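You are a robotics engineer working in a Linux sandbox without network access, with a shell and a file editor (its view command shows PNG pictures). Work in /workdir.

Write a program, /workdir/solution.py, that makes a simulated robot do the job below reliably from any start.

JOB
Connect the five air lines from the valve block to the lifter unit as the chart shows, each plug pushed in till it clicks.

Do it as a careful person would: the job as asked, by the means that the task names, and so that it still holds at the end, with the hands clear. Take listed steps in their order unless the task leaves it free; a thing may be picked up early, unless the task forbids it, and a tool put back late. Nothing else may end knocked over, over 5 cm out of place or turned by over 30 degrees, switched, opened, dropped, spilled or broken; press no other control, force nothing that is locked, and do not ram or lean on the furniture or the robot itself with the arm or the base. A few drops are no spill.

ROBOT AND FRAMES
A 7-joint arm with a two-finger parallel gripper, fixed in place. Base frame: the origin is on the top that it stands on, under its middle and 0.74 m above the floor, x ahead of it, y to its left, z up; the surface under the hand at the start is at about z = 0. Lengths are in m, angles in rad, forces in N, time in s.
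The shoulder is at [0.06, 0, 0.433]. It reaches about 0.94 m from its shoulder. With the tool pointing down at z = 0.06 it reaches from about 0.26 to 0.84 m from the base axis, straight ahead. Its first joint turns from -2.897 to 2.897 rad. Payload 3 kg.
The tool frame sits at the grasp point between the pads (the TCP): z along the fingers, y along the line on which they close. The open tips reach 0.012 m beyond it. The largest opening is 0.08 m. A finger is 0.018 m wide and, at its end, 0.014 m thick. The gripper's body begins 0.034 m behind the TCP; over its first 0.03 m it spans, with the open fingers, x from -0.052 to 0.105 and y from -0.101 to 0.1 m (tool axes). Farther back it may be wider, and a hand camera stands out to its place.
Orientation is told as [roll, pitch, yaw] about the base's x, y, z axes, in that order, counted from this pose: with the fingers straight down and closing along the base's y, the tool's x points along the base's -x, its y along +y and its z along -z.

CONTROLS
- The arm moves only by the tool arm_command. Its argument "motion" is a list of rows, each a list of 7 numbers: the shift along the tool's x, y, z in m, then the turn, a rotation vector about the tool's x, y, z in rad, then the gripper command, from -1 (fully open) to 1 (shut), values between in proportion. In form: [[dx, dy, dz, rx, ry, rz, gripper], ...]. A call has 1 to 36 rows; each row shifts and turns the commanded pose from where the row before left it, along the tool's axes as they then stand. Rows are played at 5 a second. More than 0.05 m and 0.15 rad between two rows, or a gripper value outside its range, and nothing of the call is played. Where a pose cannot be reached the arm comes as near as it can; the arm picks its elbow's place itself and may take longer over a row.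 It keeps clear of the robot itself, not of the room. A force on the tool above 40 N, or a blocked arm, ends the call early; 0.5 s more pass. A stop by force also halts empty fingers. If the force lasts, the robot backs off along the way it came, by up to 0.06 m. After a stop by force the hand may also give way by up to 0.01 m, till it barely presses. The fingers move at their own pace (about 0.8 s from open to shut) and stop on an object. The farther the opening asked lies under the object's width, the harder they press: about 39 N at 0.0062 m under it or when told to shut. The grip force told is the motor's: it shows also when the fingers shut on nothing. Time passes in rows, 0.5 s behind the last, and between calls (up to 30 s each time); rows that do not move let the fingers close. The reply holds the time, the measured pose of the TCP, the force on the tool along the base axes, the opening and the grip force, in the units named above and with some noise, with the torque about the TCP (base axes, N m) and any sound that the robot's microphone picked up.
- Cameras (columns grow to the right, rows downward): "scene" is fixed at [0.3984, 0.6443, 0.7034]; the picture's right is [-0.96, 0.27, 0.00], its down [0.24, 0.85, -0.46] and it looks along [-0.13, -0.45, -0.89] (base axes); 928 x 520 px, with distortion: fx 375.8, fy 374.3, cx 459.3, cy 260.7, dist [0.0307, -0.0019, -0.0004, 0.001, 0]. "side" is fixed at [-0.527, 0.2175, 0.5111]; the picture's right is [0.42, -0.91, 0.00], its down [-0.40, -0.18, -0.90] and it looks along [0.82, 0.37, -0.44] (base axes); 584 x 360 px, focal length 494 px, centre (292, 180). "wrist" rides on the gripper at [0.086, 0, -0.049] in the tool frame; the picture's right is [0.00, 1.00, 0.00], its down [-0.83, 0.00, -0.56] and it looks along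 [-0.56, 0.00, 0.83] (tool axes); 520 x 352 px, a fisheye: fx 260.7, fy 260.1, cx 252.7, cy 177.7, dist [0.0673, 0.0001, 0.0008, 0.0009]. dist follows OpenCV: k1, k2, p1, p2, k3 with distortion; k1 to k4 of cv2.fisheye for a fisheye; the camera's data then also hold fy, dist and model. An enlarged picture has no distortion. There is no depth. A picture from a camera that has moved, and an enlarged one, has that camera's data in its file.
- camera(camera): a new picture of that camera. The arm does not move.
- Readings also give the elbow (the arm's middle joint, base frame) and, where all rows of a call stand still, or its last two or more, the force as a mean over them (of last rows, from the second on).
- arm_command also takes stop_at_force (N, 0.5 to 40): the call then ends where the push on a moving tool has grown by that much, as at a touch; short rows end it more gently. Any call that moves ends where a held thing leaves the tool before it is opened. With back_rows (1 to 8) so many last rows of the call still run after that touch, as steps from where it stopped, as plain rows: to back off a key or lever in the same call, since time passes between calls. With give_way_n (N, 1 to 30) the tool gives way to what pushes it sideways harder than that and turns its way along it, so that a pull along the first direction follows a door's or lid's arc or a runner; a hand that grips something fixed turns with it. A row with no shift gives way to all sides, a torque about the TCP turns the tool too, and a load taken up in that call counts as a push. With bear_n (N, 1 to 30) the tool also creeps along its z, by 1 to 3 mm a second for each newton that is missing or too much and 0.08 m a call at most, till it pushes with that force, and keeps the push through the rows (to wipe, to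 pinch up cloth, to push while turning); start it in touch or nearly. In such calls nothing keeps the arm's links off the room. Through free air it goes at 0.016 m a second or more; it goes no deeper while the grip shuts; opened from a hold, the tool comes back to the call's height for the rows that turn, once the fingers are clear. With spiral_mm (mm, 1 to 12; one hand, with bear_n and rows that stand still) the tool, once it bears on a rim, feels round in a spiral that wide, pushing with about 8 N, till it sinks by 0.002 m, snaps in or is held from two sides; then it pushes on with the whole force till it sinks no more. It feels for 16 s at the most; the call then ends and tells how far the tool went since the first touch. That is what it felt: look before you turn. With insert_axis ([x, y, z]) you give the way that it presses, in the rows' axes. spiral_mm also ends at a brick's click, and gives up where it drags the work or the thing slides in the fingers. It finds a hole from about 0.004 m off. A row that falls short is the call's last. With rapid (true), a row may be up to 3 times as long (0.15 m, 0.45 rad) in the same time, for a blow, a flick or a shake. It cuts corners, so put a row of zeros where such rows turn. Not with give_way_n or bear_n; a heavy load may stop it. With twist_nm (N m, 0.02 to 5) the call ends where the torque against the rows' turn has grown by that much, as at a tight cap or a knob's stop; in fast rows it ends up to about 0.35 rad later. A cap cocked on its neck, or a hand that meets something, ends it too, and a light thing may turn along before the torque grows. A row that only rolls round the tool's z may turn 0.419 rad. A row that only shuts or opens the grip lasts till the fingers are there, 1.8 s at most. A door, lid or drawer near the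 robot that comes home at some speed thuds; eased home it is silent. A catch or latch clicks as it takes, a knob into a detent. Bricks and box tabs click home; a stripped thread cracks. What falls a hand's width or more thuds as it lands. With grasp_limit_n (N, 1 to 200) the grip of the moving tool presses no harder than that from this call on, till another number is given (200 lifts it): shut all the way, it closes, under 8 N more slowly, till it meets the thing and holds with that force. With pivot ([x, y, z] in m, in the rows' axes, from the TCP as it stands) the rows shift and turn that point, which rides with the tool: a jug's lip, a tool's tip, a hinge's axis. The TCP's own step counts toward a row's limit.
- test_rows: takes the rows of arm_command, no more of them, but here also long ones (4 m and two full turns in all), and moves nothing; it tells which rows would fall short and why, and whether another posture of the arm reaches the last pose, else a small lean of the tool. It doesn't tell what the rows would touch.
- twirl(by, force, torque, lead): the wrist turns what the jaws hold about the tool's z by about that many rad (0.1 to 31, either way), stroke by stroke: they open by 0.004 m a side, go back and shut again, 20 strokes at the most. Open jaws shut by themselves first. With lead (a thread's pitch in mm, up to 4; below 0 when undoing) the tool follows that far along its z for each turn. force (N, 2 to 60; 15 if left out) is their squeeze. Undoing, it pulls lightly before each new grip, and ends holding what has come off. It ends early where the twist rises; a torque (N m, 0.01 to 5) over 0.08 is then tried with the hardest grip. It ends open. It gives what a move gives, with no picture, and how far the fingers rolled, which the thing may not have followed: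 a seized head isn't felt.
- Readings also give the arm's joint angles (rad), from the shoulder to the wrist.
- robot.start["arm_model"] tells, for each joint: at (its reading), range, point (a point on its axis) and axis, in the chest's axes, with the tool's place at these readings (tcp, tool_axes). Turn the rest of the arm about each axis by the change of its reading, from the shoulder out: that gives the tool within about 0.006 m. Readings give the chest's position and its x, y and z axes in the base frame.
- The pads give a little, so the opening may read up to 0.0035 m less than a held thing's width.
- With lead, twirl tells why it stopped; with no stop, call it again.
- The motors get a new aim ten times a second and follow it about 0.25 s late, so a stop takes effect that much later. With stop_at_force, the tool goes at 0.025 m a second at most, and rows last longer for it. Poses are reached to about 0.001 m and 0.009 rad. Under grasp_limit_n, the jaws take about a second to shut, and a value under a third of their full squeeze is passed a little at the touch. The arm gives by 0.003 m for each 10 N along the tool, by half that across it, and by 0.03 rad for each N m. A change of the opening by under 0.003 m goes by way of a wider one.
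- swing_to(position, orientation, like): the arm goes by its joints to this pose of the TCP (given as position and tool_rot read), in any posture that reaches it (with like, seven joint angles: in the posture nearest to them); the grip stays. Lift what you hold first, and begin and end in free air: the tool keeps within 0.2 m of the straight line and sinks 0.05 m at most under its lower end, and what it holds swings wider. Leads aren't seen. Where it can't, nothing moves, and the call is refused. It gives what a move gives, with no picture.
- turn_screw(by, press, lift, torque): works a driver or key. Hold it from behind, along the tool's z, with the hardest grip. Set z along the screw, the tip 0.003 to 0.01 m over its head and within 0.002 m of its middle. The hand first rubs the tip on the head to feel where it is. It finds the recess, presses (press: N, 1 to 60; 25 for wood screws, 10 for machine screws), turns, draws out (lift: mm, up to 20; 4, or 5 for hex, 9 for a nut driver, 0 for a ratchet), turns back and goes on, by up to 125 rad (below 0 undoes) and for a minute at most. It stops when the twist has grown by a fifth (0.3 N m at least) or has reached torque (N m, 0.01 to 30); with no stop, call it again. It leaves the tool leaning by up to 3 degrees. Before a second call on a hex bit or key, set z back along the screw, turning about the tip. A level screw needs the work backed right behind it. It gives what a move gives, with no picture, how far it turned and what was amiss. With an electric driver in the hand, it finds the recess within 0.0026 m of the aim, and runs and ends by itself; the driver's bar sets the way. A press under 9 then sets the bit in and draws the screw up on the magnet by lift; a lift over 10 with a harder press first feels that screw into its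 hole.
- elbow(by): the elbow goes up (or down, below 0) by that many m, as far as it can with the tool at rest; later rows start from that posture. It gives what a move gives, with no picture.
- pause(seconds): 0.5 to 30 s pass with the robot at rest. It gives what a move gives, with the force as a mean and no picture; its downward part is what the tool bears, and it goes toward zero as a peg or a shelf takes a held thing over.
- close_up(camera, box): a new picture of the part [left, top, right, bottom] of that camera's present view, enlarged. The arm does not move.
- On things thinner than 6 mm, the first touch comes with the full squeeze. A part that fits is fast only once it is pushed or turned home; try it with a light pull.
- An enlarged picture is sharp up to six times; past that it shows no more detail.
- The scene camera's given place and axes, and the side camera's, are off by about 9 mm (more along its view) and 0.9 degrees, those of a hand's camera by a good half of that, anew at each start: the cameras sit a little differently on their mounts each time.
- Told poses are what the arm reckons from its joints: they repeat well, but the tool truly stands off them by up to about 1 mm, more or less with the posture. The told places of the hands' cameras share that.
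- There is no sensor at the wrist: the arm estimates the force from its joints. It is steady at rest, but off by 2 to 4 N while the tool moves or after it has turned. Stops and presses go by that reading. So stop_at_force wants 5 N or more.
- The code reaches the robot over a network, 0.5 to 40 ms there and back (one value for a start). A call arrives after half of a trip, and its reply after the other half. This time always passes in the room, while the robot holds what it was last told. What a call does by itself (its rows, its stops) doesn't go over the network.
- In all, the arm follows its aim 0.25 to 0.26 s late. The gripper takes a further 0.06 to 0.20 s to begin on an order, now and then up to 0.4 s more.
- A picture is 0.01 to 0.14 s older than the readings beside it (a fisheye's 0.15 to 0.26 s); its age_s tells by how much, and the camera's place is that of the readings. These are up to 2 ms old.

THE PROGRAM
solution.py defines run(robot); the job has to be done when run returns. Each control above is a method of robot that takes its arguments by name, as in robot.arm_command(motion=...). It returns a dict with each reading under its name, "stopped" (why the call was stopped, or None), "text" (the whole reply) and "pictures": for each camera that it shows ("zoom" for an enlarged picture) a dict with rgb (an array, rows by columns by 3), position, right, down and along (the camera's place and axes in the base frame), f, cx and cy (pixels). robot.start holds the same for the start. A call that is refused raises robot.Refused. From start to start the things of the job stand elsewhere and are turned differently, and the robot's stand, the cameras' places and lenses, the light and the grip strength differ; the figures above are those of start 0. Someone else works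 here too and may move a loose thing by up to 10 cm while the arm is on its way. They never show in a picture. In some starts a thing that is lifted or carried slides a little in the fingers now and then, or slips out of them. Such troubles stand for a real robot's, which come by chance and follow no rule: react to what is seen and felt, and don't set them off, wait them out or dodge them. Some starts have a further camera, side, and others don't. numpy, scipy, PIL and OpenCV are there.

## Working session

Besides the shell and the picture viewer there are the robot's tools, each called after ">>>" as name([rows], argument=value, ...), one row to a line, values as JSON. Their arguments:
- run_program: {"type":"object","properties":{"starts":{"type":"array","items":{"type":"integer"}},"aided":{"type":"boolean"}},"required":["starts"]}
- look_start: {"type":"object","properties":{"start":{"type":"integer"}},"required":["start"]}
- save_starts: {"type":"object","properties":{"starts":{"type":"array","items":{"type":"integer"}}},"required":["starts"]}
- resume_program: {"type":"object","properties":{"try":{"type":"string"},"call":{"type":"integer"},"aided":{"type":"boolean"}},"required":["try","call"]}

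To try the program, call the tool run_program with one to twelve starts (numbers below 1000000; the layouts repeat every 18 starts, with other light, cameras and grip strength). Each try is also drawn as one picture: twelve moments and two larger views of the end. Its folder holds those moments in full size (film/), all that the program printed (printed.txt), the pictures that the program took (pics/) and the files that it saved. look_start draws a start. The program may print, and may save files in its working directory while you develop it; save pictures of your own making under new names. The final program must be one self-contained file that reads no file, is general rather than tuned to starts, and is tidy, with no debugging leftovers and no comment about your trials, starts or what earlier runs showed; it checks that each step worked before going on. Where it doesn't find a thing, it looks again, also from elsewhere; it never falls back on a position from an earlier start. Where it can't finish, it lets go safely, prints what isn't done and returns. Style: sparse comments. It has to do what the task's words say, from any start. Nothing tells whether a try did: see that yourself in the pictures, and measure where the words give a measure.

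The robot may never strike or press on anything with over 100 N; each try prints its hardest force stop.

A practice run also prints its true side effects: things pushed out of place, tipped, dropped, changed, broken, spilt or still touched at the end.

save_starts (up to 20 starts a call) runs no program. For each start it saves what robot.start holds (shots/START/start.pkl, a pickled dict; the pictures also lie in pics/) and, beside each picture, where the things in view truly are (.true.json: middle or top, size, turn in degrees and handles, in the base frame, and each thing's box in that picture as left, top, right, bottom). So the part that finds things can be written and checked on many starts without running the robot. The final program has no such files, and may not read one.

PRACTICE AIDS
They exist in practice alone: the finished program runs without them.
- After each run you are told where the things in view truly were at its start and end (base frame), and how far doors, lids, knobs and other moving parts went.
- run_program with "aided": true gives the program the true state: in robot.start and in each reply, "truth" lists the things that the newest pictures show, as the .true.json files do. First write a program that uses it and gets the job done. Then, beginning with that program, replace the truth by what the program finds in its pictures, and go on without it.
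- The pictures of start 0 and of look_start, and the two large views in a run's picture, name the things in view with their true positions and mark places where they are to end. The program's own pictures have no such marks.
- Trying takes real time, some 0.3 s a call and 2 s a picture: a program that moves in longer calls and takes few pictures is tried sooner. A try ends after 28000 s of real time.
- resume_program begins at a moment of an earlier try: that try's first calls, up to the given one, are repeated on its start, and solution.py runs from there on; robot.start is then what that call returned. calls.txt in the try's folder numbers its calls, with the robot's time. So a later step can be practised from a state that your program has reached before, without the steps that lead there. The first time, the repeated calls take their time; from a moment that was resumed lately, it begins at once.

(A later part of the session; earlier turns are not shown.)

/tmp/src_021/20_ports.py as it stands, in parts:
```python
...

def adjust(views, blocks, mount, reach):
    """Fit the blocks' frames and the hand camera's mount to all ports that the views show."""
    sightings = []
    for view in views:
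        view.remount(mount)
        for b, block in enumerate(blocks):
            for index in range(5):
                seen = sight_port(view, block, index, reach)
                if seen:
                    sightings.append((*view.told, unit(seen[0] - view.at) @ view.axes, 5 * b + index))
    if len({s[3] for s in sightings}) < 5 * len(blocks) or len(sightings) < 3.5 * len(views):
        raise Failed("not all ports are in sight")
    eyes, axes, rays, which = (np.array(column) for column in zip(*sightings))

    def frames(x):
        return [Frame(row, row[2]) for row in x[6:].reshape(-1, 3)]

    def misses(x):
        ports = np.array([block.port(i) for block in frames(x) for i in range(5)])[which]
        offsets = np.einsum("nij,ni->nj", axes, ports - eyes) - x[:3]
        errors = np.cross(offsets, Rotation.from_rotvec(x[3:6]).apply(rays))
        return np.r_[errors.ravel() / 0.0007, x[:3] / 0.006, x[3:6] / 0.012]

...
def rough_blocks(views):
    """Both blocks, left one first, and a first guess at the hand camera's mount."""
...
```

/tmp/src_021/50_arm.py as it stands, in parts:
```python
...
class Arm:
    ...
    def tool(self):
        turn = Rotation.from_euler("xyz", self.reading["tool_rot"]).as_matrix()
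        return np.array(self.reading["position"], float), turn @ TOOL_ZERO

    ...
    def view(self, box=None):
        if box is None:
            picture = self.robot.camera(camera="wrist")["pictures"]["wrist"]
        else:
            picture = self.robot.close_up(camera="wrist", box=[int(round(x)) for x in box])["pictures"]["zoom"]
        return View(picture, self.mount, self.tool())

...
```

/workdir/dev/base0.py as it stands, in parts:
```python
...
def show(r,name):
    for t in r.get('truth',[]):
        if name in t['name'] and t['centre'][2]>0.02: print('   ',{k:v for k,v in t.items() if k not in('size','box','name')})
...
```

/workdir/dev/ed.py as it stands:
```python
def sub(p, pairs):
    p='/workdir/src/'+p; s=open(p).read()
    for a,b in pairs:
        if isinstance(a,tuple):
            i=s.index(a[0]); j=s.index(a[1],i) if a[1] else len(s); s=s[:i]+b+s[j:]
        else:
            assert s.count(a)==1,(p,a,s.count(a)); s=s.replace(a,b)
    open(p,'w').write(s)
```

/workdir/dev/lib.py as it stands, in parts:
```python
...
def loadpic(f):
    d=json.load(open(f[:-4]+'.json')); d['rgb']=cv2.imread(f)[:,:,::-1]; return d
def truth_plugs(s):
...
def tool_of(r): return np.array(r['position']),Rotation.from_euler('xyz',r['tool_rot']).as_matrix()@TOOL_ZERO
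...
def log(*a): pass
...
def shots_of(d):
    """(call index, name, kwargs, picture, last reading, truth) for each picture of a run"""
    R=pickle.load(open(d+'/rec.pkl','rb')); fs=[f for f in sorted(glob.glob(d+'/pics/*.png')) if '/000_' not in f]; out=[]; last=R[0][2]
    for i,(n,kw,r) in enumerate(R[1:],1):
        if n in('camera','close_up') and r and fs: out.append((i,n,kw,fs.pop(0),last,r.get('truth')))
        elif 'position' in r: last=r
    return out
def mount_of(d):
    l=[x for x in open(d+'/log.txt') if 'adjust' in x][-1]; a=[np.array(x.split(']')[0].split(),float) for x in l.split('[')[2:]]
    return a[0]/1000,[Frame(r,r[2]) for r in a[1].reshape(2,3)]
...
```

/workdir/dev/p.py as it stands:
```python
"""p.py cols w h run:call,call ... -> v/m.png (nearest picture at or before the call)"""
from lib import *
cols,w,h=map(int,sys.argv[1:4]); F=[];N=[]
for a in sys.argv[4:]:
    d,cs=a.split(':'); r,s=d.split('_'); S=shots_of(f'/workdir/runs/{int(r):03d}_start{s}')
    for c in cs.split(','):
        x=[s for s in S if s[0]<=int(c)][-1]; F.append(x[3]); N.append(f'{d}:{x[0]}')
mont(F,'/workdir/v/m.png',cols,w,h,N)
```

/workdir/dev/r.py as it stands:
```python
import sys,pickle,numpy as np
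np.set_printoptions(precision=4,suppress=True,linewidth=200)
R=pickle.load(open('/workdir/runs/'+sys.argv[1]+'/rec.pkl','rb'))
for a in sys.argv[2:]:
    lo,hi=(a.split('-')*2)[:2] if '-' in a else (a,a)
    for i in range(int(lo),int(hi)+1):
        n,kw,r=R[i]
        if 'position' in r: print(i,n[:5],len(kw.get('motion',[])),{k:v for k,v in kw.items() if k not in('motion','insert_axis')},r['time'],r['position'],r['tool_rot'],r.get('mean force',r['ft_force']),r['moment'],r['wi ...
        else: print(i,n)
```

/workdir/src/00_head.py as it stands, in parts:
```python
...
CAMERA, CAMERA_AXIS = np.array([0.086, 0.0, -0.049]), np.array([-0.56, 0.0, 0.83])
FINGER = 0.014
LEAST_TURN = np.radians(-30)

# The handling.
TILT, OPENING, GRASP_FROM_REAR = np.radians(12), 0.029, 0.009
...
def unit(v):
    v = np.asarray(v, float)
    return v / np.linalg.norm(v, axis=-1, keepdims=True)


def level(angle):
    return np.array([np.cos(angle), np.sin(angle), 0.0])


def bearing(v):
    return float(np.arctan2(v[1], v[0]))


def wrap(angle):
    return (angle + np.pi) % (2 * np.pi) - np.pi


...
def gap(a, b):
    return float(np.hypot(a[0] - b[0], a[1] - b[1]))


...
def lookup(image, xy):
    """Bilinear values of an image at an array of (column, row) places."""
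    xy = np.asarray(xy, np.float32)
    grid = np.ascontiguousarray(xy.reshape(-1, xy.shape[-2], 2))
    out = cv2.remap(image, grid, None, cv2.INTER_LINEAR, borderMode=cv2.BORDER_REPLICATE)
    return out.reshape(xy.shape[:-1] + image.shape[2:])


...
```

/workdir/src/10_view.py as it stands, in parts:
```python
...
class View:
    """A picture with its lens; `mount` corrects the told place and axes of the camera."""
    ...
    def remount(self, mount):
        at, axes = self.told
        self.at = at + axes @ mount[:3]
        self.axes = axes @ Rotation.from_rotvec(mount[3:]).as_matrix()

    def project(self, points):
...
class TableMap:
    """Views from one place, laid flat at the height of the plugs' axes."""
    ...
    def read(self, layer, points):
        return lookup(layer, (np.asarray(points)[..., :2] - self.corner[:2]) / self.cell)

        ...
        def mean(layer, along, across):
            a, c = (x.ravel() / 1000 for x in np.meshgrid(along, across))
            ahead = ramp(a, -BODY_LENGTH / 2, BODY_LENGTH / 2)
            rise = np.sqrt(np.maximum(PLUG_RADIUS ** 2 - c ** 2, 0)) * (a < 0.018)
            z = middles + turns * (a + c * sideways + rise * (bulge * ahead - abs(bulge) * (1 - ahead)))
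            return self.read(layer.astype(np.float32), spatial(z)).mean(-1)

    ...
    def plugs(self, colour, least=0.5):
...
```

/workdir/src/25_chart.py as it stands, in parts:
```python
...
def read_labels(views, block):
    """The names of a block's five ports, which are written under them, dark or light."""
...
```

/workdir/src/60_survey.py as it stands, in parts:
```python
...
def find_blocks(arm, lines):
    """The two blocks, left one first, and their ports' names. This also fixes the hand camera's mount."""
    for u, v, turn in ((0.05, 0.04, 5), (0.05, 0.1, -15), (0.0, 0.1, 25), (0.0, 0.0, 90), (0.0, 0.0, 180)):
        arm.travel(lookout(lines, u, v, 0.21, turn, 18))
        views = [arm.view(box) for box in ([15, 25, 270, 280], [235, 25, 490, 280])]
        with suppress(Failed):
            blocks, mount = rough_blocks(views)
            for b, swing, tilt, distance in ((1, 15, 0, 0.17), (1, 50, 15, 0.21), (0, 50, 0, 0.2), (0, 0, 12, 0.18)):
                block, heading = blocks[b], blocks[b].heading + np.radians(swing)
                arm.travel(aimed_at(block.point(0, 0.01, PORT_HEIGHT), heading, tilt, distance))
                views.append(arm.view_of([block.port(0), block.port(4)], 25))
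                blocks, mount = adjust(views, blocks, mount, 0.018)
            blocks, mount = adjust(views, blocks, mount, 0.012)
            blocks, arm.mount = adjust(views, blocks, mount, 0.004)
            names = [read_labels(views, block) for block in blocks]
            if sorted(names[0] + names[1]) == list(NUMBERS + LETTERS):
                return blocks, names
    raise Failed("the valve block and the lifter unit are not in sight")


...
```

View /workdir/v/m.png

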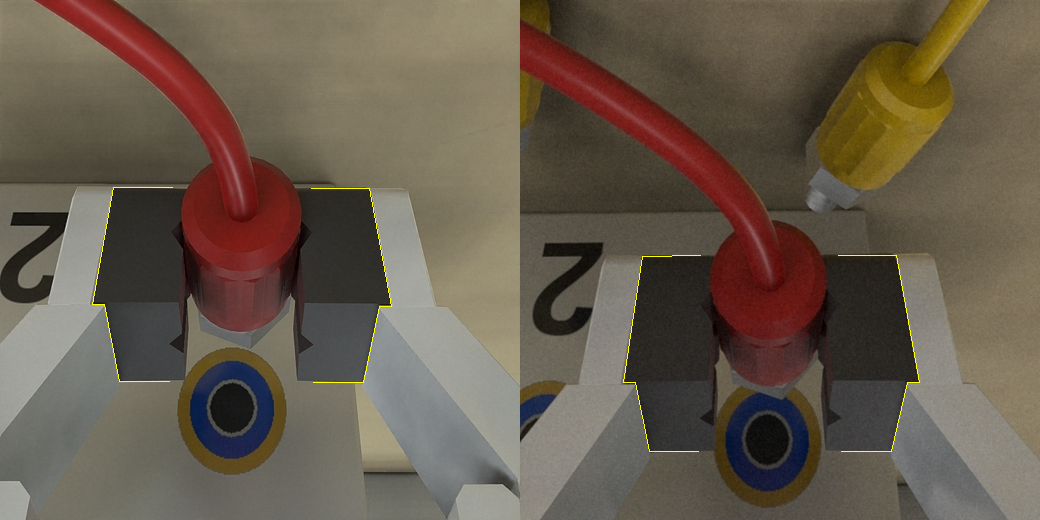

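```bash
cd /workdir && cp -r src /tmp/src_022 && cd dev && python - <<'E'
from ed import sub
sub('00_head.py',[("FINGER = 0.014\n","""FINGER = 0.014
PAD_OUTLINE = np.array([[9, 2, 9.7], [9, 9.4, 9.7], [9, 9.4, -5.7],
                        [9, 8.1, -5.7], [-8.1, 8.1, -5.7], [-8.1, 2, -5.7]]) / 1000  # y counts from the pad's face
""")])
sub('20_ports.py',[('''def adjust(views, blocks, mount, reach):
    """Fit the blocks' frames and the hand camera's mount to all ports that the views show."""
''','''def pad_corners(tool, opening):
    """The corners of both finger pads as the hand camera sees them, each going round the same way."""
    at, axes = tool
    corners = PAD_OUTLINE + (0, opening / 2, 0)
    return at + np.array([corners, corners[::-1] * (1, -1, 1)]) @ axes.T


def sight_pads(view, corners):
    """Where the corners of the dark finger pads show; None where the pads cannot be made out."""
    sight = unit(corners.mean((0, 1)) - view.at)
    ways = np.array([2 * sight, view.tool[1][:, 1], np.cross(sight, view.tool[1][:, 1])])
    for step, counts in ((0.0008, (3, 10, 8)), (0.0003, (3, 3, 3)), (0.0001, (4, 4, 4))):
        shifts = np.array(list(product(*(range(-n, n + 1) for n in counts)))) @ ways * step
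        blur = max(8 * step * view.focal[0], 1)
        image = cv2.GaussianBlur(np.sqrt(view.rgb.mean(-1)), (0, 0), blur)
        pixels = view.project(corners + shifts[:, None, None])
        edges = np.linspace(pixels[:, :, :-1], pixels[:, :, 1:], 12, axis=-2)[..., 1:-1, :]
        outward = 1.2 * blur * unit(np.diff(pixels, axis=2))[..., None, ::-1] * (1, -1)
        outer, inner = (lookup(image, (edges + side * outward).reshape(len(shifts), -1, 2)) for side in (1, -1))
        scores = np.mean((outer - inner) / (abs(outer - inner) + 2), axis=1)
        corners = corners + shifts[scores.argmax()]
    log("pads", scores.max())
    return corners if scores.max() > 0.25 else None


def adjust(views, blocks, mount, reach, pads=None):
    """Fit the blocks' frames and the hand camera's mount to all ports in the views, and to the pads in the last one."""
'''),
('''    eyes, axes, rays, which = (np''','''    seen = None if pads is None else sight_pads(views[-1], pads)
    known = [] if seen is None else list(pads.reshape(-1, 3))
    sightings += [(*view.told, unit(seen.reshape(-1, 3)[k] - view.at) @ view.axes, 10 + k) for k in range(len(known))]
    eyes, axes, rays, which = (np'''),
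("for i in range(5)])[which]","for i in range(5)] + known)[which]")])
E
cat > f2.py <<'E'
from lib import *
import lib
L=[]
lib.log=lambda *a: L.append(a)
out=[]
for d in sorted(glob.glob('/workdir/runs/01[78]*')+glob.glob('/workdir/runs/022*')):
    M,B=mount_of(d); S=shots_of(d); st=int(d.split('start')[1])
    k=[i for i,x in enumerate(S) if x[2].get('box')==[15,25,270,280]][-1]
    V=[View(loadpic(x[3]),M,tool_of(x[4])) for x in S[k:k+7]]
    s=[s for s in S if s[2].get('box')==[180,192,340,352]][1]; h=View(loadpic(s[3]),M,tool_of(s[4]))
    c=pad_corners(V[6].tool,0.03); q=sight_pads(V[6],c); sa=((q-c)[0,0]@V[6].tool[1]*1000).round(1) if q is not None else None; sc=L[-1][1]
    c=pad_corners(h.tool,0.0136); sb=((sight_pads(h,c)-c)[0,0]@h.tool[1]*1000).round(1)
    B2,M2=adjust(V[:6]+[h],B,M,0.008,c); rms=L[-1][3]; h.remount(M2); s2=((sight_pads(h,c)-c)[0,0]@h.tool[1]*1000).round(1)
    T=truth_plugs(st); E=[[],[]]
    for x in S[k+7:]:
        at,ax=tool_of(x[4])
        if abs(at[2]-0.18)>0.004: continue
        pic=loadpic(x[3]); t=min(T,key=lambda t:gap(t.at,pic['position']))
        if gap(t.at,pic['position'])>0.03: continue
        e=[]
        for m in (M,M2):
            ps=TableMap([View(pic,m,(at,ax))],t.at,0.05,0.0008).plugs(t.colour,0.5)
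            p=min(ps,key=lambda p:gap(p.at,t.at),default=None)
            if p and gap(p.at,t.at)<0.008 and abs(wrap(p.heading-t.heading))<0.06: hd=bearing(ax[:,0]); e.append([(p.at-t.at)@level(hd)*1000,(p.at-t.at)@level(hd-np.pi/2)*1000])
        if len(e)==2: E[0].append(e[0]);E[1].append(e[1])
    if E[0]: out.append(np.median(E,1).ravel())
    print(d[14:],S[k+6][4]['width'],sa,round(float(sc),2),sb,s2,'rms %.2f'%rms,((M2-M)[3:]*1000).round(),len(E[0]),out[-1].round(1))
print(np.mean(out,0),np.std(out,0))
E
python f2.py
```

```text
017_start19 0.0304 [0.1 1.7 0.1] 0.6 [ 0.1  1.8 -0.3] [-0.   0.2  0. ] rms 0.33 [-1.  2.  0.] 2 [-0.5  2.2 -0.7  0.8]
017_start20 0.0301 [-0.2 -2.7  0.5] 0.48 [-0.6 -2.2  0.2] [-0.  -0.2 -0. ] rms 0.41 [-0. -3. -0.] 2 [-0.2 -1.6  0.1 -0. ]
017_start21 0.0296 [ 0.5 -0.8  0.5] 0.59 [ 1.6 -1.3 -0.2] [ 0.9 -0.2 -0.5] rms 0.33 [ 3. -1.  0.] 3 [ 1.7 -0.   1.5  0.9]
017_start22 0.0298 [-2.9  1.3  1. ] 0.54 [-2.2  1.6  0.7] [-1.8  0.2  1. ] rms 0.38 [-3.  1. -0.] 3 [-1.1  0.9 -1.  -0.6]
017_start24 0.03 [-2.6 -0.4  1.1] 0.53 [-2.7  0.   0.9] [-1.9 -0.   1. ] rms 0.25 [-3. -1. -0.] 2 [-1.2  0.3 -1.   0.1]
017_start28 0.0306 [ 1.  -1.9 -1. ] 0.49 [ 0.5 -1.7 -0.7] [ 0.8 -0.2 -0.6] rms 0.36 [-1. -2. -0.] 2 [ 1.4 -2.2  1.7 -0.8]
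017_start32 0.0297 [-2.3 -0.5  0.9] 0.64 [-1.4 -0.1 -0. ] [-0.6  0.   0.2] rms 0.23 [-4. -1. -1.] 2 [-0.3 -0.7  0.1 -0.8]
017_start33 0.0302 [-1.   1.6  0.3] 0.48 [-0.1  1.5  0.2] [-0.1  0.2  0.2] rms 0.30 [ 0.  1. -0.] 5 [-0.6  1.9 -0.9  0.7]
018_start18 0.0297 [ 0.2 -1.2 -0.1] 0.58 [ 0.4 -1.3 -0.1] [ 0.4 -0.2 -0.1] rms 0.25 [ 1. -1. -0.] 5 [ 1.7 -0.3  1.8  0.7]
018_start23 0.0303 [-1.3 -1.4  0.1] 0.48 [-2.3 -1.   0.4] [-1.3 -0.1  0.6] rms 0.31 [-4. -1. -1.] 2 [-1.1 -1.6 -0.7 -1. ]
018_start25 0.0303 [-0.1  2.4  0.2] 0.48 [-0.4  2.5  0.2] [-0.4  0.2  0.2] rms 0.43 [0. 3. 0.] 1 [-1.6  2.6 -1.7  0.7]
018_start26 0.0302 [ 1.3  0.5 -0.9] 0.59 [ 2.1  0.  -0.5] [ 1.2  0.  -0.7] rms 0.28 [ 3.  1. -0.] 3 [1.5 1.1 1.3 1.2]
018_start27 0.0303 [-0.  -2.7  0.6] 0.64 [-1.2 -2.6  0.8] [-0.5 -0.3  0.3] rms 0.50 [ 1. -4. -1.] 4 [ 0.9 -1.5  1.5  0.1]
018_start29 0.0299 [-0.8  1.9  0.3] 0.54 [-0.2  1.9  0.1] [-0.3  0.2  0.2] rms 0.37 [-1.  2.  0.] 3 [-0.1  1.  -0.4 -0.2]
018_start30 0.0298 [-2.  -1.1  1. ] 0.46 [-1.4 -1.4  0.3] [-0.8 -0.2  0.3] rms 0.32 [-1. -3. -0.] 4 [-1.3 -1.5 -0.5 -0.7]
018_start31 0.03 [-1.  -0.7  0.2] 0.47 [-1.7 -0.  -0. ] [-1.2 -0.   0.3] rms 0.30 [-3. -1. -1.] 4 [-0.4 -0.3 -0.3 -0.4]
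018_start34 0.03 [-1.6  1.3  0.8] 0.57 [-0.4  1.6 -0.2] [-0.4  0.1  0.1] rms 0.34 [-2.  1.  0.] 6 [0.4 1.4 0.1 0.2]
018_start35 0.0302 [ 0.4 -0.8 -0.1] 0.53 [ 0.6 -0.8 -0.5] [ 0.7 -0.1 -0.4] rms 0.23 [ 0. -1. -1.] 5 [ 1.1 -0.7  1.5 -0.5]
018_start39 0.03 [-1.1 -2.7  1.7] 0.53 [-1.2 -2.6  1.2] [-1.  -0.4  0.7] rms 0.51 [ 2. -3. -0.] 3 [-0.8 -1.2 -0.5  0.7]
018_start40 0.0301 [ 1.5 -1.  -1. ] 0.65 [ 0.9 -1.2 -0.4] [ 0.8 -0.1 -0.5] rms 0.29 [ 1. -1. -0.] 4 [ 3.3 -0.2  3.3  0.7]
022_start1801 0.0299 [ 0.5 -0.2  0.1] 0.55 [ 2.1 -0.5 -0.4] [ 1.5 -0.1 -0.7] rms 0.27 [ 3. -0.  0.] 2 [1.6 0.8 1.4 1.2]
022_start1802 0.0302 [-0.9 -1.   0.8] 0.48 [-0.  -0.5 -0.1] [ 0.2 -0.1 -0.1] rms 0.13 [-0. -1.  0.] 2 [ 0.2 -0.5  0.1 -0.1]
022_start1804 0.0304 [-2.   0.2  0.2] 0.5 [-1.8  0.6 -0. ] [-1.1  0.1  0.5] rms 0.29 [-3. -0. -0.] 3 [-1.5 -0.1 -1.1 -0.8]
022_start1805 0.0305 [ 0.9  1.4 -0.5] 0.54 [0.7 1.5 0.3] [0.1 0.1 0.1] rms 0.31 [3. 1. 1.] 2 [1.4 1.9 1.2 0.8]
022_start1807 0.0299 [ 0.9 -1.6 -0.5] 0.58 [ 1.  -2.1 -0.7] [ 1.  -0.2 -0.6] rms 0.38 [-0. -3. -0.] 1 [ 2.6 -1.   2.6  0.6]
022_start1808 0.0301 [ 1.2  1.2 -0.2] 0.46 [ 1.2  0.6 -0.3] [ 0.9  0.1 -0.4] rms 0.18 [1. 1. 0.] 2 [2.1 1.8 1.8 1.5]
022_start1810 0.0298 [-0.5 -3.4  0.7] 0.61 [-0.1 -3.7  0.2] [ 0.2 -0.3 -0. ] rms 0.69 [ 0. -2. -0.] 3 [ 1.5 -3.1  1.6 -0.2]
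022_start1811 0.0302 [ 1.2  0.4 -0.7] 0.58 [0.7 0.3 0. ] [ 0.2 -0.  -0. ] rms 0.20 [1. 1. 0.] 3 [2.  0.5 1.6 0.5]
022_start1812 0.03 [0.2 1.6 0.3] 0.6 [ 1.4  1.1 -0.4] [ 0.7  0.1 -0.4] rms 0.29 [1. 2. 0.] 4 [1.8 1.3 1.5 0.7]
022_start1813 0.0296 [-1.1 -2.3  0.5] 0.54 [-0.7 -2.2  0.3] [-0.4 -0.1  0.1] rms 0.38 [-1. -2. -1.] 2 [-0.1 -1.2  0.3  0.3]
022_start1816 0.0295 [ 0.8 -0.9  0.1] 0.57 [ 1.4 -1.   0.1] [ 0.9 -0.2 -0.4] rms 0.28 [ 3. -1. -0.] 2 [ 3.2 -0.7  3.1  0.1]
022_start1817 0.0304 [ 2.3 -0.5 -0.8] 0.59 [ 2.3 -0.9 -0.7] [ 1.8 -0.  -0.9] rms 0.29 [ 3. -0. -0.] 5 [ 2.4 -0.3  2.2  0.4]
[ 0.633 -0.031  0.672  0.211] [1.406 1.373 1.313 0.65 ]
```

```bash
cd /workdir && cp /tmp/src_022/20_ports.py src/ && cd dev && python - <<'E'
from ed import sub
sub('20_ports.py',[('''def adjust(views, blocks, mount, reach):
    """Fit the blocks' frames and the hand camera's mount to all ports that the views show."""
''','''def pad_corners(tool, opening):
    at, axes = tool
    corners = PAD_OUTLINE + (0, opening / 2, 0)
    return at + np.r_[corners, corners[::-1] * (1, -1, 1)] @ axes.T


def sight_pads(view, opening):
    """For each corner of the dark finger pads, where the camera sees it and where it should by its told place."""
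    seen = known = pad_corners(view.tool, opening)
    sight, side = unit(known.mean(0) - view.at), view.tool[1][:, 1]
    ways = np.array([2 * sight, side, np.cross(sight, side)])
    for step, counts in ((0.0008, (3, 10, 8)), (0.0003, (3, 3, 3)), (0.0001, (4, 4, 4))):
        shifts = np.array(list(product(*(range(-n, n + 1) for n in counts)))) @ ways * step
        blur = max(8 * step * view.focal[0], 1)
        image = cv2.GaussianBlur(np.sqrt(view.rgb.mean(-1)), (0, 0), blur)
        pixels = view.project(seen.reshape(2, -1, 3) + shifts[:, None, None])
        edges = np.linspace(pixels[:, :, :-1], pixels[:, :, 1:], 12, axis=-2)[..., 1:-1, :]
        outward = 1.2 * blur * unit(np.diff(pixels, axis=2))[..., None, ::-1] * (1, -1)
        outer, inner = (lookup(image, (edges + sign * outward).reshape(len(shifts), -1, 2)) for sign in (1, -1))
        scores = np.mean((outer - inner) / (abs(outer - inner) + 2), axis=1)
        seen = seen + shifts[scores.argmax()]
    log("pads", scores.max(), (seen - known)[0] @ view.tool[1] * 1000)
    pairs = zip((seen - view.at) @ view.axes, (known - view.told[0]) @ view.told[1])
    return list(pairs) if scores.max() > 0.3 else []


def adjust(views, blocks, mount, reach, pads=()):
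    """Fit the blocks' frames and the hand camera's mount to all ports that the views show, and to the finger pads."""
'''),
('''        errors = np.cross(offsets, Rotation.from_rotvec(x[3:6]).apply(rays))
        return np.r_[errors.ravel() / 0.0007,''','''        turn = Rotation.from_rotvec(x[3:6])
        errors = [*np.cross(offsets, turn.apply(rays)), *(turn.apply(seen) + x[:3] - known for seen, known in pads)]
        return np.r_[np.ravel(errors) / 0.0007,''')])
s=open('f2.py').read()
a=s.index("    c=pad_corners(V[6]"); b=s.index("    T=truth_plugs")
s=s[:a]+'''    pads=sight_pads(V[6],0.03); sc,sa=L[-1][1:]; sa=sa.round(1); sight_pads(h,0.0136); sb=L[-1][2].round(1)
    B2,M2=adjust(V[:6],B,M,0.008,pads); rms=L[-1][3]; h.remount(M2); sight_pads(h,0.0136); s2=L[-1][2].round(1)
'''+s[b:]
open('f2.py','w').write(s)
E
python f2.py
```

```text
017_start19 0.0304 [0.1 1.7 0.1] 0.6 [ 0.1  1.8 -0.3] [ 0.   0.3 -0.4] rms 0.32 [-0.  2.  0.] 2 [-0.5  2.2 -0.6  1. ]
017_start20 0.0301 [-0.2 -2.7  0.5] 0.48 [-0.6 -2.2  0.2] [-0.2  0.3 -0.4] rms 0.48 [ 2. -3. -0.] 2 [-0.2 -1.6 -0.   0.3]
017_start21 0.0296 [ 0.5 -0.8  0.5] 0.59 [ 1.6 -1.3 -0.2] [ 0.9 -0.7 -0.5] rms 0.24 [ 3. -0.  0.] 3 [ 1.7 -0.   1.5  0.4]
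017_start22 0.0298 [-2.9  1.3  1. ] 0.54 [-2.2  1.6  0.7] [ 0.3  0.4 -0.2] rms 0.61 [-5. -1. -0.] 3 [-1.1  0.9  0.3 -0.3]
017_start24 0.03 [-2.6 -0.4  1.1] 0.53 [-2.7  0.   0.9] [-0.3  0.5 -0.1] rms 0.46 [-5. -4. -0.] 2 [-1.2  0.3 -0.2  0.1]
017_start28 0.0306 [ 1.  -1.9 -1. ] 0.49 [ 0.5 -1.7 -0.7] [-0.4 -0.   0.1] rms 0.48 [ 1. -2. -0.] 2 [ 1.4 -2.2  1.  -0.6]
017_start32 0.0297 [-2.3 -0.5  0.9] 0.64 [-1.4 -0.1 -0. ] [ 0.6  0.4 -0.9] rms 0.38 [-5. -1. -1.] 2 [-0.3 -0.7  0.7 -0.8]
017_start33 0.0302 [-1.   1.6  0.3] 0.48 [-0.1  1.5  0.2] [ 0.7  0.  -0. ] rms 0.37 [-2.  2. -0.] 5 [-0.6  1.9 -0.8  0.6]
018_start18 0.0297 [ 0.2 -1.2 -0.1] 0.58 [ 0.4 -1.3 -0.1] [ 0.4 -0.3 -0.1] rms 0.23 [ 1. -1. -0.] 5 [ 1.7 -0.3  1.7  0.5]
018_start23 0.0303 [-1.3 -1.4  0.1] 0.48 [-2.3 -1.   0.4] [-1.2  0.3  0.3] rms 0.32 [-4. -2. -1.] 2 [-1.1 -1.6 -0.6 -0.7]
018_start25 0.0303 [-0.1  2.4  0.2] 0.48 [-0.4  2.5  0.2] [-0.2  0.3  0.1] rms 0.42 [0. 3. 0.] 1 [-1.6  2.6 -1.4  0.9]
018_start26 0.0302 [ 1.3  0.5 -0.9] 0.59 [ 2.1  0.  -0.5] [ 0.9 -0.4  0.3] rms 0.32 [1. 2. 0.] 3 [1.5 1.1 0.8 0.8]
018_start27 0.0303 [-0.  -2.7  0.6] 0.64 [-1.2 -2.6  0.8] [-0.9 -0.1  0.1] rms 0.50 [ 3. -3. -1.] 4 [ 0.9 -1.5  1.5  0.2]
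018_start29 0.0299 [-0.8  1.9  0.3] 0.54 [-0.2  1.9  0.1] [ 0.4  0.2 -0.1] rms 0.40 [-3.  2.  1.] 3 [-0.1  1.  -0.  -0.3]
018_start30 0.0298 [-2.  -1.1  1. ] 0.46 [-1.4 -1.4  0.3] [ 0.6 -0.4 -0.6] rms 0.41 [-2. -4.  0.] 4 [-1.3 -1.5  0.  -1. ]
018_start31 0.03 [-1.  -0.7  0.2] 0.47 [-1.7 -0.  -0. ] [-0.7  0.6 -0.2] rms 0.29 [-2. -1. -1.] 4 [-0.4 -0.3 -0.2  0.2]
018_start34 0.03 [-1.6  1.3  0.8] 0.57 [-0.4  1.6 -0.2] [ 1.1  0.4 -1. ] rms 0.43 [-2.  0.  0.] 6 [0.4 1.4 1.  0.3]
018_start35 0.0302 [ 0.4 -0.8 -0.1] 0.53 [ 0.6 -0.8 -0.5] [ 0.3 -0.1 -0.4] rms 0.26 [ 1. -0. -1.] 5 [ 1.1 -0.7  1.3 -0.5]
018_start39 0.03 [-1.1 -2.7  1.7] 0.53 [-1.2 -2.6  1.2] [-0.1 -0.1 -0.3] rms 0.61 [ 2. -3. -0.] 3 [-0.8 -1.2  0.4  0.8]
018_start40 0.0301 [ 1.5 -1.  -1. ] 0.65 [ 0.9 -1.2 -0.4] [-0.5 -0.3  0.4] rms 0.42 [ 1. -1.  0.] 4 [ 3.3 -0.2  2.4  0.7]
022_start1801 0.0299 [ 0.5 -0.2  0.1] 0.55 [ 2.1 -0.5 -0.4] [ 1.7 -0.3 -0.6] rms 0.15 [2. 0. 0.] 2 [1.6 0.8 1.5 1. ]
022_start1802 0.0302 [-0.9 -1.   0.8] 0.48 [-0.  -0.5 -0.1] [ 0.9  0.4 -0.8] rms 0.28 [-0. -2. -0.] 2 [ 0.2 -0.5  0.7  0.1]
022_start1804 0.0304 [-2.   0.2  0.2] 0.5 [-1.8  0.6 -0. ] [ 0.1  0.5 -0.3] rms 0.36 [-4. -1. -0.] 3 [-1.5 -0.1 -0.7 -0.4]
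022_start1805 0.0305 [ 0.9  1.4 -0.5] 0.54 [0.7 1.5 0.3] [-0.1  0.2  0.6] rms 0.29 [2. 2. 1.] 2 [1.4 1.9 1.  0.9]
022_start1807 0.0299 [ 0.9 -1.6 -0.5] 0.58 [ 1.  -2.1 -0.7] [ 0.3 -0.6 -0.3] rms 0.34 [ 1. -2.  0.] 1 [ 2.6 -1.   2.3  0.2]
022_start1808 0.0301 [ 1.2  1.2 -0.2] 0.46 [ 1.2  0.6 -0.3] [ 0.2 -0.5 -0.1] rms 0.29 [2. 3. 0.] 2 [2.1 1.8 1.3 1.1]
022_start1810 0.0298 [-0.5 -3.4  0.7] 0.61 [-0.1 -3.7  0.2] [ 0.3 -0.6 -0.3] rms 0.63 [ 1. -3. -1.] 3 [ 1.5 -3.1  1.9 -0.4]
022_start1811 0.0302 [ 1.2  0.4 -0.7] 0.58 [0.7 0.3 0. ] [-0.3 -0.1  0.6] rms 0.28 [1. 2. 0.] 3 [2.  0.5 1.1 0.6]
022_start1812 0.03 [0.2 1.6 0.3] 0.6 [ 1.4  1.1 -0.4] [ 1.3 -0.3 -0.5] rms 0.32 [-1.  3.  1.] 4 [1.8 1.3 1.6 0.2]
022_start1813 0.0296 [-1.1 -2.3  0.5] 0.54 [-0.7 -2.2  0.3] [ 0.3 -0.1 -0.2] rms 0.42 [-2. -3. -1.] 2 [-0.1 -1.2  0.5  0.5]
022_start1816 0.0295 [ 0.8 -0.9  0.1] 0.57 [ 1.4 -1.   0.1] [ 0.7 -0.3 -0.1] rms 0.23 [ 2. -0. -0.] 2 [ 3.2 -0.7  3.1 -0.1]
022_start1817 0.0304 [ 2.3 -0.5 -0.8] 0.59 [ 2.3 -0.9 -0.7] [ 0.2 -0.4 -0. ] rms 0.46 [ 4.  2. -0.] 5 [ 2.4 -0.3  1.4  0.1]
[ 0.633 -0.031  0.761  0.199] [1.406 1.373 1.022 0.569]
```

```bash
cd /workdir/dev && python - <<'E'
from ed import sub
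sub('60_survey.py',[('''        with suppress(Failed):
            blocks, mount = rough_blocks(views)''','''        fingers = arm.view([135, 122, 365, 352])
        with suppress(Failed):
            blocks, mount = rough_blocks(views)'''),
('''            blocks, arm.mount = adjust(views, blocks, mount, 0.004)
            names = [read_labels(views, block) for block in blocks]
''','''            blocks, mount = adjust(views, blocks, mount, 0.004)
            names = [read_labels(views, block) for block in blocks]
            fingers.remount(mount)
            blocks, arm.mount = adjust(views, blocks, mount, 0.012, sight_pads(fingers, arm.opening))
''')])
E
cd ..; python dev/r.py 022_start1810 426-443 | cut -c1-260; awk -F'[[ ]' '$2>=426 && $2<=580' runs/022_start1810/log.txt | grep -v "soar\|^\[[0-9]* [0-9]*s\]      \[" | cut -c1-200 | head -120; cd dev; python o.py 3 22_1810:418,431,445,470,500,570
```

```text
426 arm_c 19 {} 712.1 [0.3397, 0.6033, 0.145] [-0.004, -0.215, -0.741] [-0.2, -1.5, 2.4] [0.34, 0.16, -0.05] 0.0 stopped in row 13: the held thing left t thud
427 arm_c 3 {} 713.4 [0.339, 0.6041, 0.1458] [-0.004, -0.215, -0.737] [0.47, -2.01, 3.19] [0.44, 0.22, -0.08] 0.008  
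428 arm_c 9 {} 715.7 [0.1561, 0.5451, 0.3411] [0.002, 0.155, -0.678] [0.72, -2.27, 2.94] [0.22, 0.26, 0.01] 0.008  
429 swing 0 {'position': [0.15691101796377155, 0.5459204924032035, 0.34], 'orientation': [-5.551115123125783e-17, 0.15707963267948966, -0.6837396696626836], 'like': [1.3951079918293174, 0.3, 0.0, 2.0, 0.0, 0.7, 2.0]} 716.5 [0.1571, 0.5456, 0.3404] [0.002, 0.15
430 close_up
431 close_up
432 test_rows
433 arm_c 7 {} 719.6 [0.3013, 0.5744, 0.1786] [0.0, 0.269, -0.295] [0.85, -1.37, 2.15] [0.21, 0.06, 0.02] 0.029  
434 close_up
435 arm_c 7 {} 721.5 [0.2379, 0.5945, 0.0343] [-0.001, 0.005, -0.295] [0.3, -1.5, 1.4] [0.12, 0.03, -0.11] 0.012  
436 arm_c 7 {'stop_at_force': 14} 723.4 [0.2377, 0.5943, 0.0127] [0.0, 0.007, -0.295] [-1.3, -0.6, 2.8] [0.1, 0.05, 0.12] 0.0118  
437 arm_c 3 {} 724.3 [0.2375, 0.5944, 0.013] [0.0, 0.004, -0.297] [-1.55, -1.48, 5.3] [0.11, 0.04, 0.13] 0.0053 stopped in row 1: the force on the tool  
438 arm_c 4 {} 725.8 [0.2374, 0.5945, 0.0127] [0.0, 0.004, -0.297] [-0.71, -0.89, 2.01] [0.09, 0.05, 0.07] 0.0026  
439 arm_c 15 {} 729.4 [0.0808, 0.5684, 0.0163] [0.0, 0.004, -0.297] [3.3, -0.4, 0.5] [0.17, 0.24, 0.05] 0.0027  
440 arm_c 3 {} 731.1 [0.0803, 0.5696, 0.0163] [0.0, 0.003, -0.295] [1.39, -0.38, 0.64] [0.2, 0.12, 0.07] 0.0115  
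441 arm_c 4 {} 732.4 [0.0807, 0.5684, 0.0898] [0.002, 0.003, -0.295] [0.4, -0.5, 1.6] [-0.1, 0.06, -0.03] 0.0115  
442 arm_c 9 {} 734.3 [0.1461, 0.5382, 0.2781] [-0.005, 0.103, -0.586] [-0.1, -0.7, 0.3] [0.19, 0.16, 0.08] 0.0115 stopped in row 8: the force on the tool  pop, thud, thud
443 swing 0 {'position': [0.15691101796377155, 0.5459204924032035, 0.34], 'orientation': [-5.551115123125783e-17, 0.15707963267948966, -0.6837396696626836], 'like': [1.3951079918293174, 0.3, 0.0, 2.0, 0.0, 0.7, 2.0]} 735.6 [0.157, 0.546, 0.3401] [0.0, 0.155, -
[426 712s]    > heard: thud | stopped in row 13: the held thing left the tool
[426 712s] FAILED blue it slipped out of the fingers
[431 716s]   plug blue [-0.152  0.041] 32.6 0.7784 80
[431 716s]   plug green [0.003 0.261] 122.6 0.9146 42
[431 716s]   plug green [0.143 0.141] -17.06 0.763 42
[431 716s] ===== order blue green
[431 716s] connect blue 2
[431 716s] BLOCKED its plug cannot be reached
[431 716s] BLOCKED its plug cannot be reached
[432 716s] shift blue -15.22 [-0.091  0.146] [0.129 0.095] [90.  0.  0.] False
[437 724s]    > stopped in row 1: the force on the tool passed its limit at 40 N (the readings are from after the stop)
[438 726s] took 0.0026 0 0.61 -0.176
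[442 734s]    > heard: pop, thud, thud | stopped in row 8: the force on the tool passed its limit at 54 N (the readings are from after the stop)
[445 736s]   plug blue [-0.015  0.043] 106.7 0.9534 80
[445 736s]   plug green [0.009 0.266] 134.4 0.9089 46
[445 736s]   plug green [0.162 0.138] -9.576 0.7386 45
[445 736s] ===== order blue green
[445 736s] connect blue 2
[445 736s] BLOCKED its plug cannot be reached
[446 736s] shift blue 2.689 [0.116 0.152] [-0.004  0.019] [219.   0.   0.] False
[451 748s] took 0.0027 -0.1 2.26 0.021
[456 757s]   seat 1 red 1 0.6855
[456 757s]   seat 2 blue -2 -0.1255
[456 757s]   seat 3 yellow 1 0.8725
[456 757s]   seat 4 black 0.5 0.7657
[456 757s]   seat 5 green -2.5 -0.1317
[458 760s]   seat A blue -2.5 -0.458
[458 760s]   seat B red 0 0.7256
[458 760s]   seat C green -3 -0.1563
[458 760s]   seat D yellow 0 0.8434
[458 760s]   seat E black -2.5 0.7979
[462 763s]   plug blue [-0.012  0.047] 94.21 0.9323 80
[462 763s]   plug blue [0.05  0.051] 8.694 0.6799 73
[462 763s]   plug green [0.01  0.265] 133.4 0.916 46
[462 763s]   plug green [0.163 0.135] -8.749 0.7347 45
[462 763s] ===== order blue green
[462 763s] connect blue A
[464 766s] BLOCKED another line lies against its plug
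[465 766s] shift blue -21.48 [0.108 0.119] [-0.031  0.025] [83. 70.  0.] True
[469 772s]    > stopped in row 6: the force on the tool changed by as much as was asked
[470 773s] took 0.0029 3.4 -0.1 0
[478 789s]   plug green [0.01  0.265] 133.5 0.9087 46
[478 789s]   plug green [0.163 0.135] -8.661 0.7454 45
[478 789s] MISSING plugs
[482 793s]   plug green [0.011 0.265] 132.6 0.8695 46
[482 793s]   plug green [0.165 0.135] -4.799 0.8044 46
[482 793s] MISSING plugs
[486 796s]   plug blue [0.127 0.02 ] 9.181 0.4522 29
[486 796s]   plug green [0.011 0.264] 133.3 0.8543 45
[486 796s]   plug green [0.162 0.135] -10.83 0.8119 45
[486 796s] MISSING plugs
[486 796s] ===== order blue green
[486 796s] connect blue A
[486 796s] BLOCKED its plug cannot be reached
[486 796s] BLOCKED its plug cannot be reached
[486 796s] FAILED blue neither its plug nor its tube can be reached
[490 799s]   plug green [0.011 0.264] 133.3 0.9003 46
[490 799s]   plug green [0.163 0.135] -8.666 0.7369 45
[490 799s] MISSING plugs
[494 802s]   plug green [0.011 0.265] 132.7 0.8749 46
[494 802s]   plug green [0.164 0.135] -4.989 0.8125 46
[494 802s] MISSING plugs
[498 805s]   plug blue [0.123 0.02 ] -10.81 0.5021 66
[498 805s]   plug green [0.011 0.264] 133.3 0.869 45
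[498 805s]   plug green [0.162 0.135] -10.86 0.8089 45
[498 805s] MISSING plugs
[498 805s] ===== order blue green
[498 805s] connect blue A
[498 805s] BLOCKED its plug cannot be reached
[499 805s] shift blue 7.788 [-0.046  0.135] [-0.06   0.148] [149.   0.   0.] False
[501 809s] FAILED blue its tube has moved
[505 813s]   plug blue [-0.029  0.167] 26.86 0.8941 80
[505 813s]   plug blue [-0.103  0.144] 71.3 0.8765 80
[505 813s]   plug green [0.163 0.135] -8.605 0.735 45
[505 813s]   plug green [0.011 0.266] 134.8 0.7189 46
[505 813s] ===== order blue green
[505 813s] connect blue A
[507 817s] BLOCKED another line lies against its plug
[508 817s] shift blue -7.188 [-0.053  0.306] [-0.06   0.053] [79.  0.  0.] False
[513 825s] took 0.0027 0.2 -4.1 -0.086
[520 834s]   plug blue [0.02  0.145] -173.6 0.6127 40
[520 834s]   plug green [0.011 0.265] 134.2 0.8866 45
[520 834s]   plug green [0.163 0.135] -8.785 0.7501 45
[520 834s] MISSING plugs
[524 837s]   plug green [0.011 0.266] 133.1 0.8639 46
[524 837s]   plug green [0.164 0.136] -4.546 0.8092 46
[524 837s] MISSING plugs
[528 840s]   plug green [0.011 0.265] 133.5 0.8397 45
[528 840s]   plug green [0.162 0.135] -10.83 0.8163 45
[528 840s] MISSING plugs
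[528 840s] ===== order blue green
[528 840s] connect blue A
[530 846s] FAILED blue its plug has moved
[534 853s]   plug blue [0.039 0.143] 157.6 0.569 27
[534 853s]   plug green [0.011 0.265] 134.1 0.8799 46
[534 853s]   plug green [0.163 0.135] -8.583 0.7468 45
[534 853s] MISSING plugs
[538 857s]   plug green [0.011 0.265] 133.4 0.8674 46
[538 857s]   plug green [0.164 0.135] -4.911 0.8035 46
[538 857s] MISSING plugs
[542 860s]   plug blue [0.087 0.021] 12.44 0.5225 60
[542 860s]   plug blue [0.028 0.095] -56.01 0.453 32
[542 860s]   plug green [0.011 0.266] 134.1 0.8691 45
[542 860s]   plug green [0.162 0.136] -10.73 0.8147 45
[542 860s] ===== order green blue
[542 860s] connect green C
[545 869s] BLOCKED another line lies against its plug
[546 869s] shift green -0.01573 [0.122 0.222] [ 0.038 -0.013] [153.   0.   0.] False
[552 882s] took 0.0042 4.3 3.01 0.04
[559 892s]   plug green [0.051 0.259] 138.2 0.886 40
[559 892s]   plug green [0.212 0.117] -10.1 0.7321 32
[559 892s] MISSING plugs
[563 895s]   plug blue [0.036 0.018] -8.768 0.5442 27
[563 895s]   plug blue [ 0.026 -0.077] 4.926 0.5226 46
[563 895s]   plug green [0.05 0.26] 137.7 0.8747 42
[563 895s]   plug green [0.213 0.117] -6.581 0.7751 33
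[563 895s] ===== order green blue
[563 895s] connect green C
[565 900s] BLOCKED another line lies against its plug
[568 905s] grasp 0.831  cost 0.02629 [388.   0.] 0.029 0.1577
```

View /workdir/v/m.png

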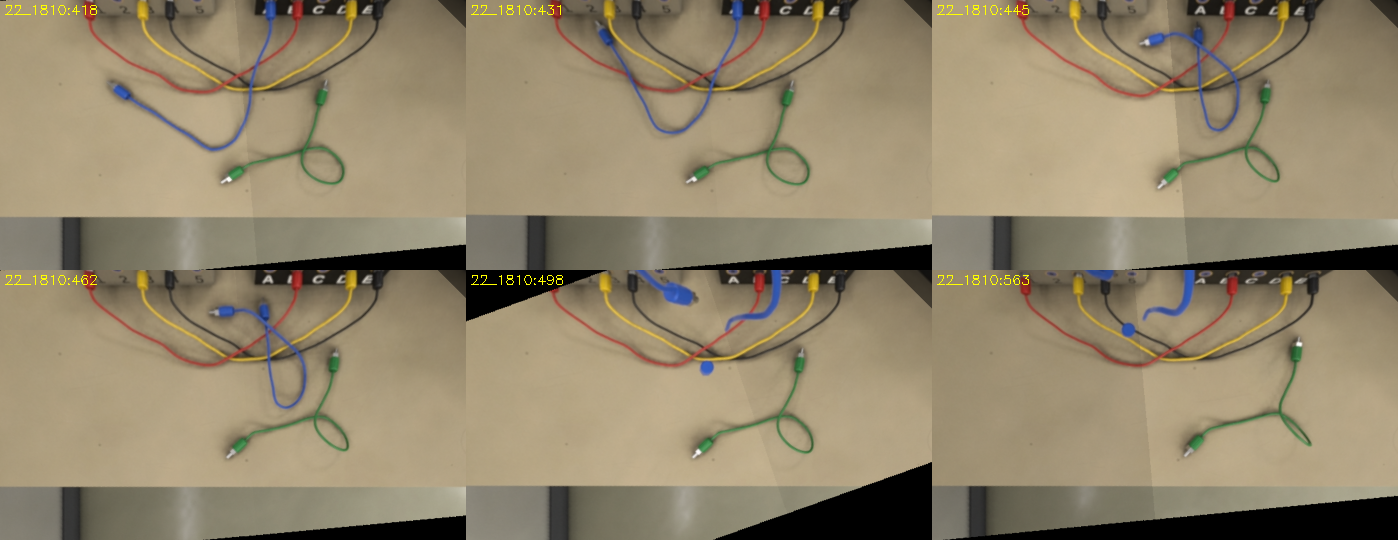

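```bash
cd /workdir/dev && python p.py 4 390 390 22_1810:434,477,478,486,501,520,577,602; python r.py 022_start1810 467-476 2>/dev/null| cut -c1-200 || true; cd ..;  python dev/r.py 022_start1810 467-476 | cut -c1-200; python dev/r.py 022_start1810 511-518 | cut -c1-200
```

```text
467 close_up
468 arm_c 7 {} 770.1 [0.1182, 0.4361, 0.0346] [0.0, -0.002, -0.241] [0.1, -3.9, 2.7] [0.53, 0.27, -0.05] 0.0117  
469 arm_c 7 {'stop_at_force': 14} 771.8 [0.118, 0.436, 0.0162] [0.0, -0.002, -0.241] [0.0, 0.7, 0.7] [0.07, 0.08, -0.02] 0.0117 stopped in row 6: the force on the tool  
470 arm_c 3 {} 773.1 [0.118, 0.4361, 0.0161] [0.0, -0.002, -0.239] [-0.17, 0.26, 2.6] [0.09, 0.05, -0.02] 0.0029  
471 arm_c 28 {} 779.2 [0.1212, 0.4734, 0.0346] [0.003, 0.0, 0.974] [0.0, 1.6, -1.9] [-0.15, -0.05, 0.19] 0.0027  
472 arm_c 4 {'stop_at_force': 14} 780.5 [0.1211, 0.4735, 0.0172] [0.002, 0.0, 0.974] [1.2, 1.0, 4.7] [-0.21, -0.16, -0.13] 0.0027  
473 arm_c 3 {} 783.1 [0.1211, 0.4738, 0.0184] [0.002, 0.0, 0.974] [-0.28, 1.3, 1.57] [-0.22, -0.13, -0.19] 0.0115  
474 arm_c 4 {} 784.4 [0.1209, 0.473, 0.0892] [0.002, 0.0, 0.974] [-0.8, 0.3, 0.5] [0.09, -0.13, -0.34] 0.0117  
475 arm_c 17 {} 788.3 [0.1568, 0.545, 0.3397] [0.004, 0.157, -0.682] [0.92, -1.9, 2.63] [0.18, 0.19, -0.39] 0.0117  
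476 swing 0 {'position': [0.15691101796377155, 0.5459204924032035, 0.34], 'orientation': [-5.551115123125783e-17, 0.15707963267948966, -0.6837396696626836], 'like': [1.3951079918293174, 0.3, 0.0, 2.0,
467 close_up
468 arm_c 7 {} 770.1 [0.1182, 0.4361, 0.0346] [0.0, -0.002, -0.241] [0.1, -3.9, 2.7] [0.53, 0.27, -0.05] 0.0117  
469 arm_c 7 {'stop_at_force': 14} 771.8 [0.118, 0.436, 0.0162] [0.0, -0.002, -0.241] [0.0, 0.7, 0.7] [0.07, 0.08, -0.02] 0.0117 stopped in row 6: the force on the tool  
470 arm_c 3 {} 773.1 [0.118, 0.4361, 0.0161] [0.0, -0.002, -0.239] [-0.17, 0.26, 2.6] [0.09, 0.05, -0.02] 0.0029  
471 arm_c 28 {} 779.2 [0.1212, 0.4734, 0.0346] [0.003, 0.0, 0.974] [0.0, 1.6, -1.9] [-0.15, -0.05, 0.19] 0.0027  
472 arm_c 4 {'stop_at_force': 14} 780.5 [0.1211, 0.4735, 0.0172] [0.002, 0.0, 0.974] [1.2, 1.0, 4.7] [-0.21, -0.16, -0.13] 0.0027  
473 arm_c 3 {} 783.1 [0.1211, 0.4738, 0.0184] [0.002, 0.0, 0.974] [-0.28, 1.3, 1.57] [-0.22, -0.13, -0.19] 0.0115  
474 arm_c 4 {} 784.4 [0.1209, 0.473, 0.0892] [0.002, 0.0, 0.974] [-0.8, 0.3, 0.5] [0.09, -0.13, -0.34] 0.0117  
475 arm_c 17 {} 788.3 [0.1568, 0.545, 0.3397] [0.004, 0.157, -0.682] [0.92, -1.9, 2.63] [0.18, 0.19, -0.39] 0.0117  
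476 swing 0 {'position': [0.15691101796377155, 0.5459204924032035, 0.34], 'orientation': [-5.551115123125783e-17, 0.15707963267948966, -0.6837396696626836], 'like': [1.3951079918293174, 0.3, 0.0, 2.0,
511 arm_c 7 {} 821.7 [0.0984, 0.6768, 0.0347] [0.002, -0.005, -0.238] [0.8, -1.7, 3.0] [0.23, 0.2, -0.23] 0.0117  
512 arm_c 7 {'stop_at_force': 14} 823.6 [0.0984, 0.6765, 0.013] [0.002, -0.005, -0.238] [-0.7, 1.1, -1.1] [0.01, -0.23, -0.13] 0.0117  
513 arm_c 3 {} 825.0 [0.0984, 0.6765, 0.0129] [0.002, -0.005, -0.238] [-0.69, 1.34, -1.1] [-0.04, -0.21, -0.13] 0.0027  
514 arm_c 8 {} 827.1 [0.1043, 0.7603, 0.0172] [0.002, -0.003, -0.238] [-0.8, -0.2, -1.2] [0.01, -0.14, -0.23] 0.0027  
515 arm_c 3 {} 828.6 [0.1039, 0.7598, 0.0169] [0.002, -0.005, -0.238] [-0.77, -0.46, -0.82] [0.01, -0.09, -0.17] 0.0117  
516 arm_c 4 {} 830.0 [0.1034, 0.7593, 0.0898] [0.002, -0.005, -0.238] [-0.8, 0.7, -0.4] [-0.15, -0.13, -0.03] 0.0117  
517 arm_c 11 {} 832.8 [0.1563, 0.5456, 0.3392] [0.003, 0.157, -0.679] [-0.71, -0.55, 0.69] [0.03, -0.11, -0.09] 0.0117  
518 swing 0 {'position': [0.15691101796377155, 0.5459204924032035, 0.34], 'orientation': [-5.551115123125783e-17, 0.15707963267948966, -0.6837396696626836], 'like': [1.3951079918293174, 0.3, 0.0, 2.0,
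```

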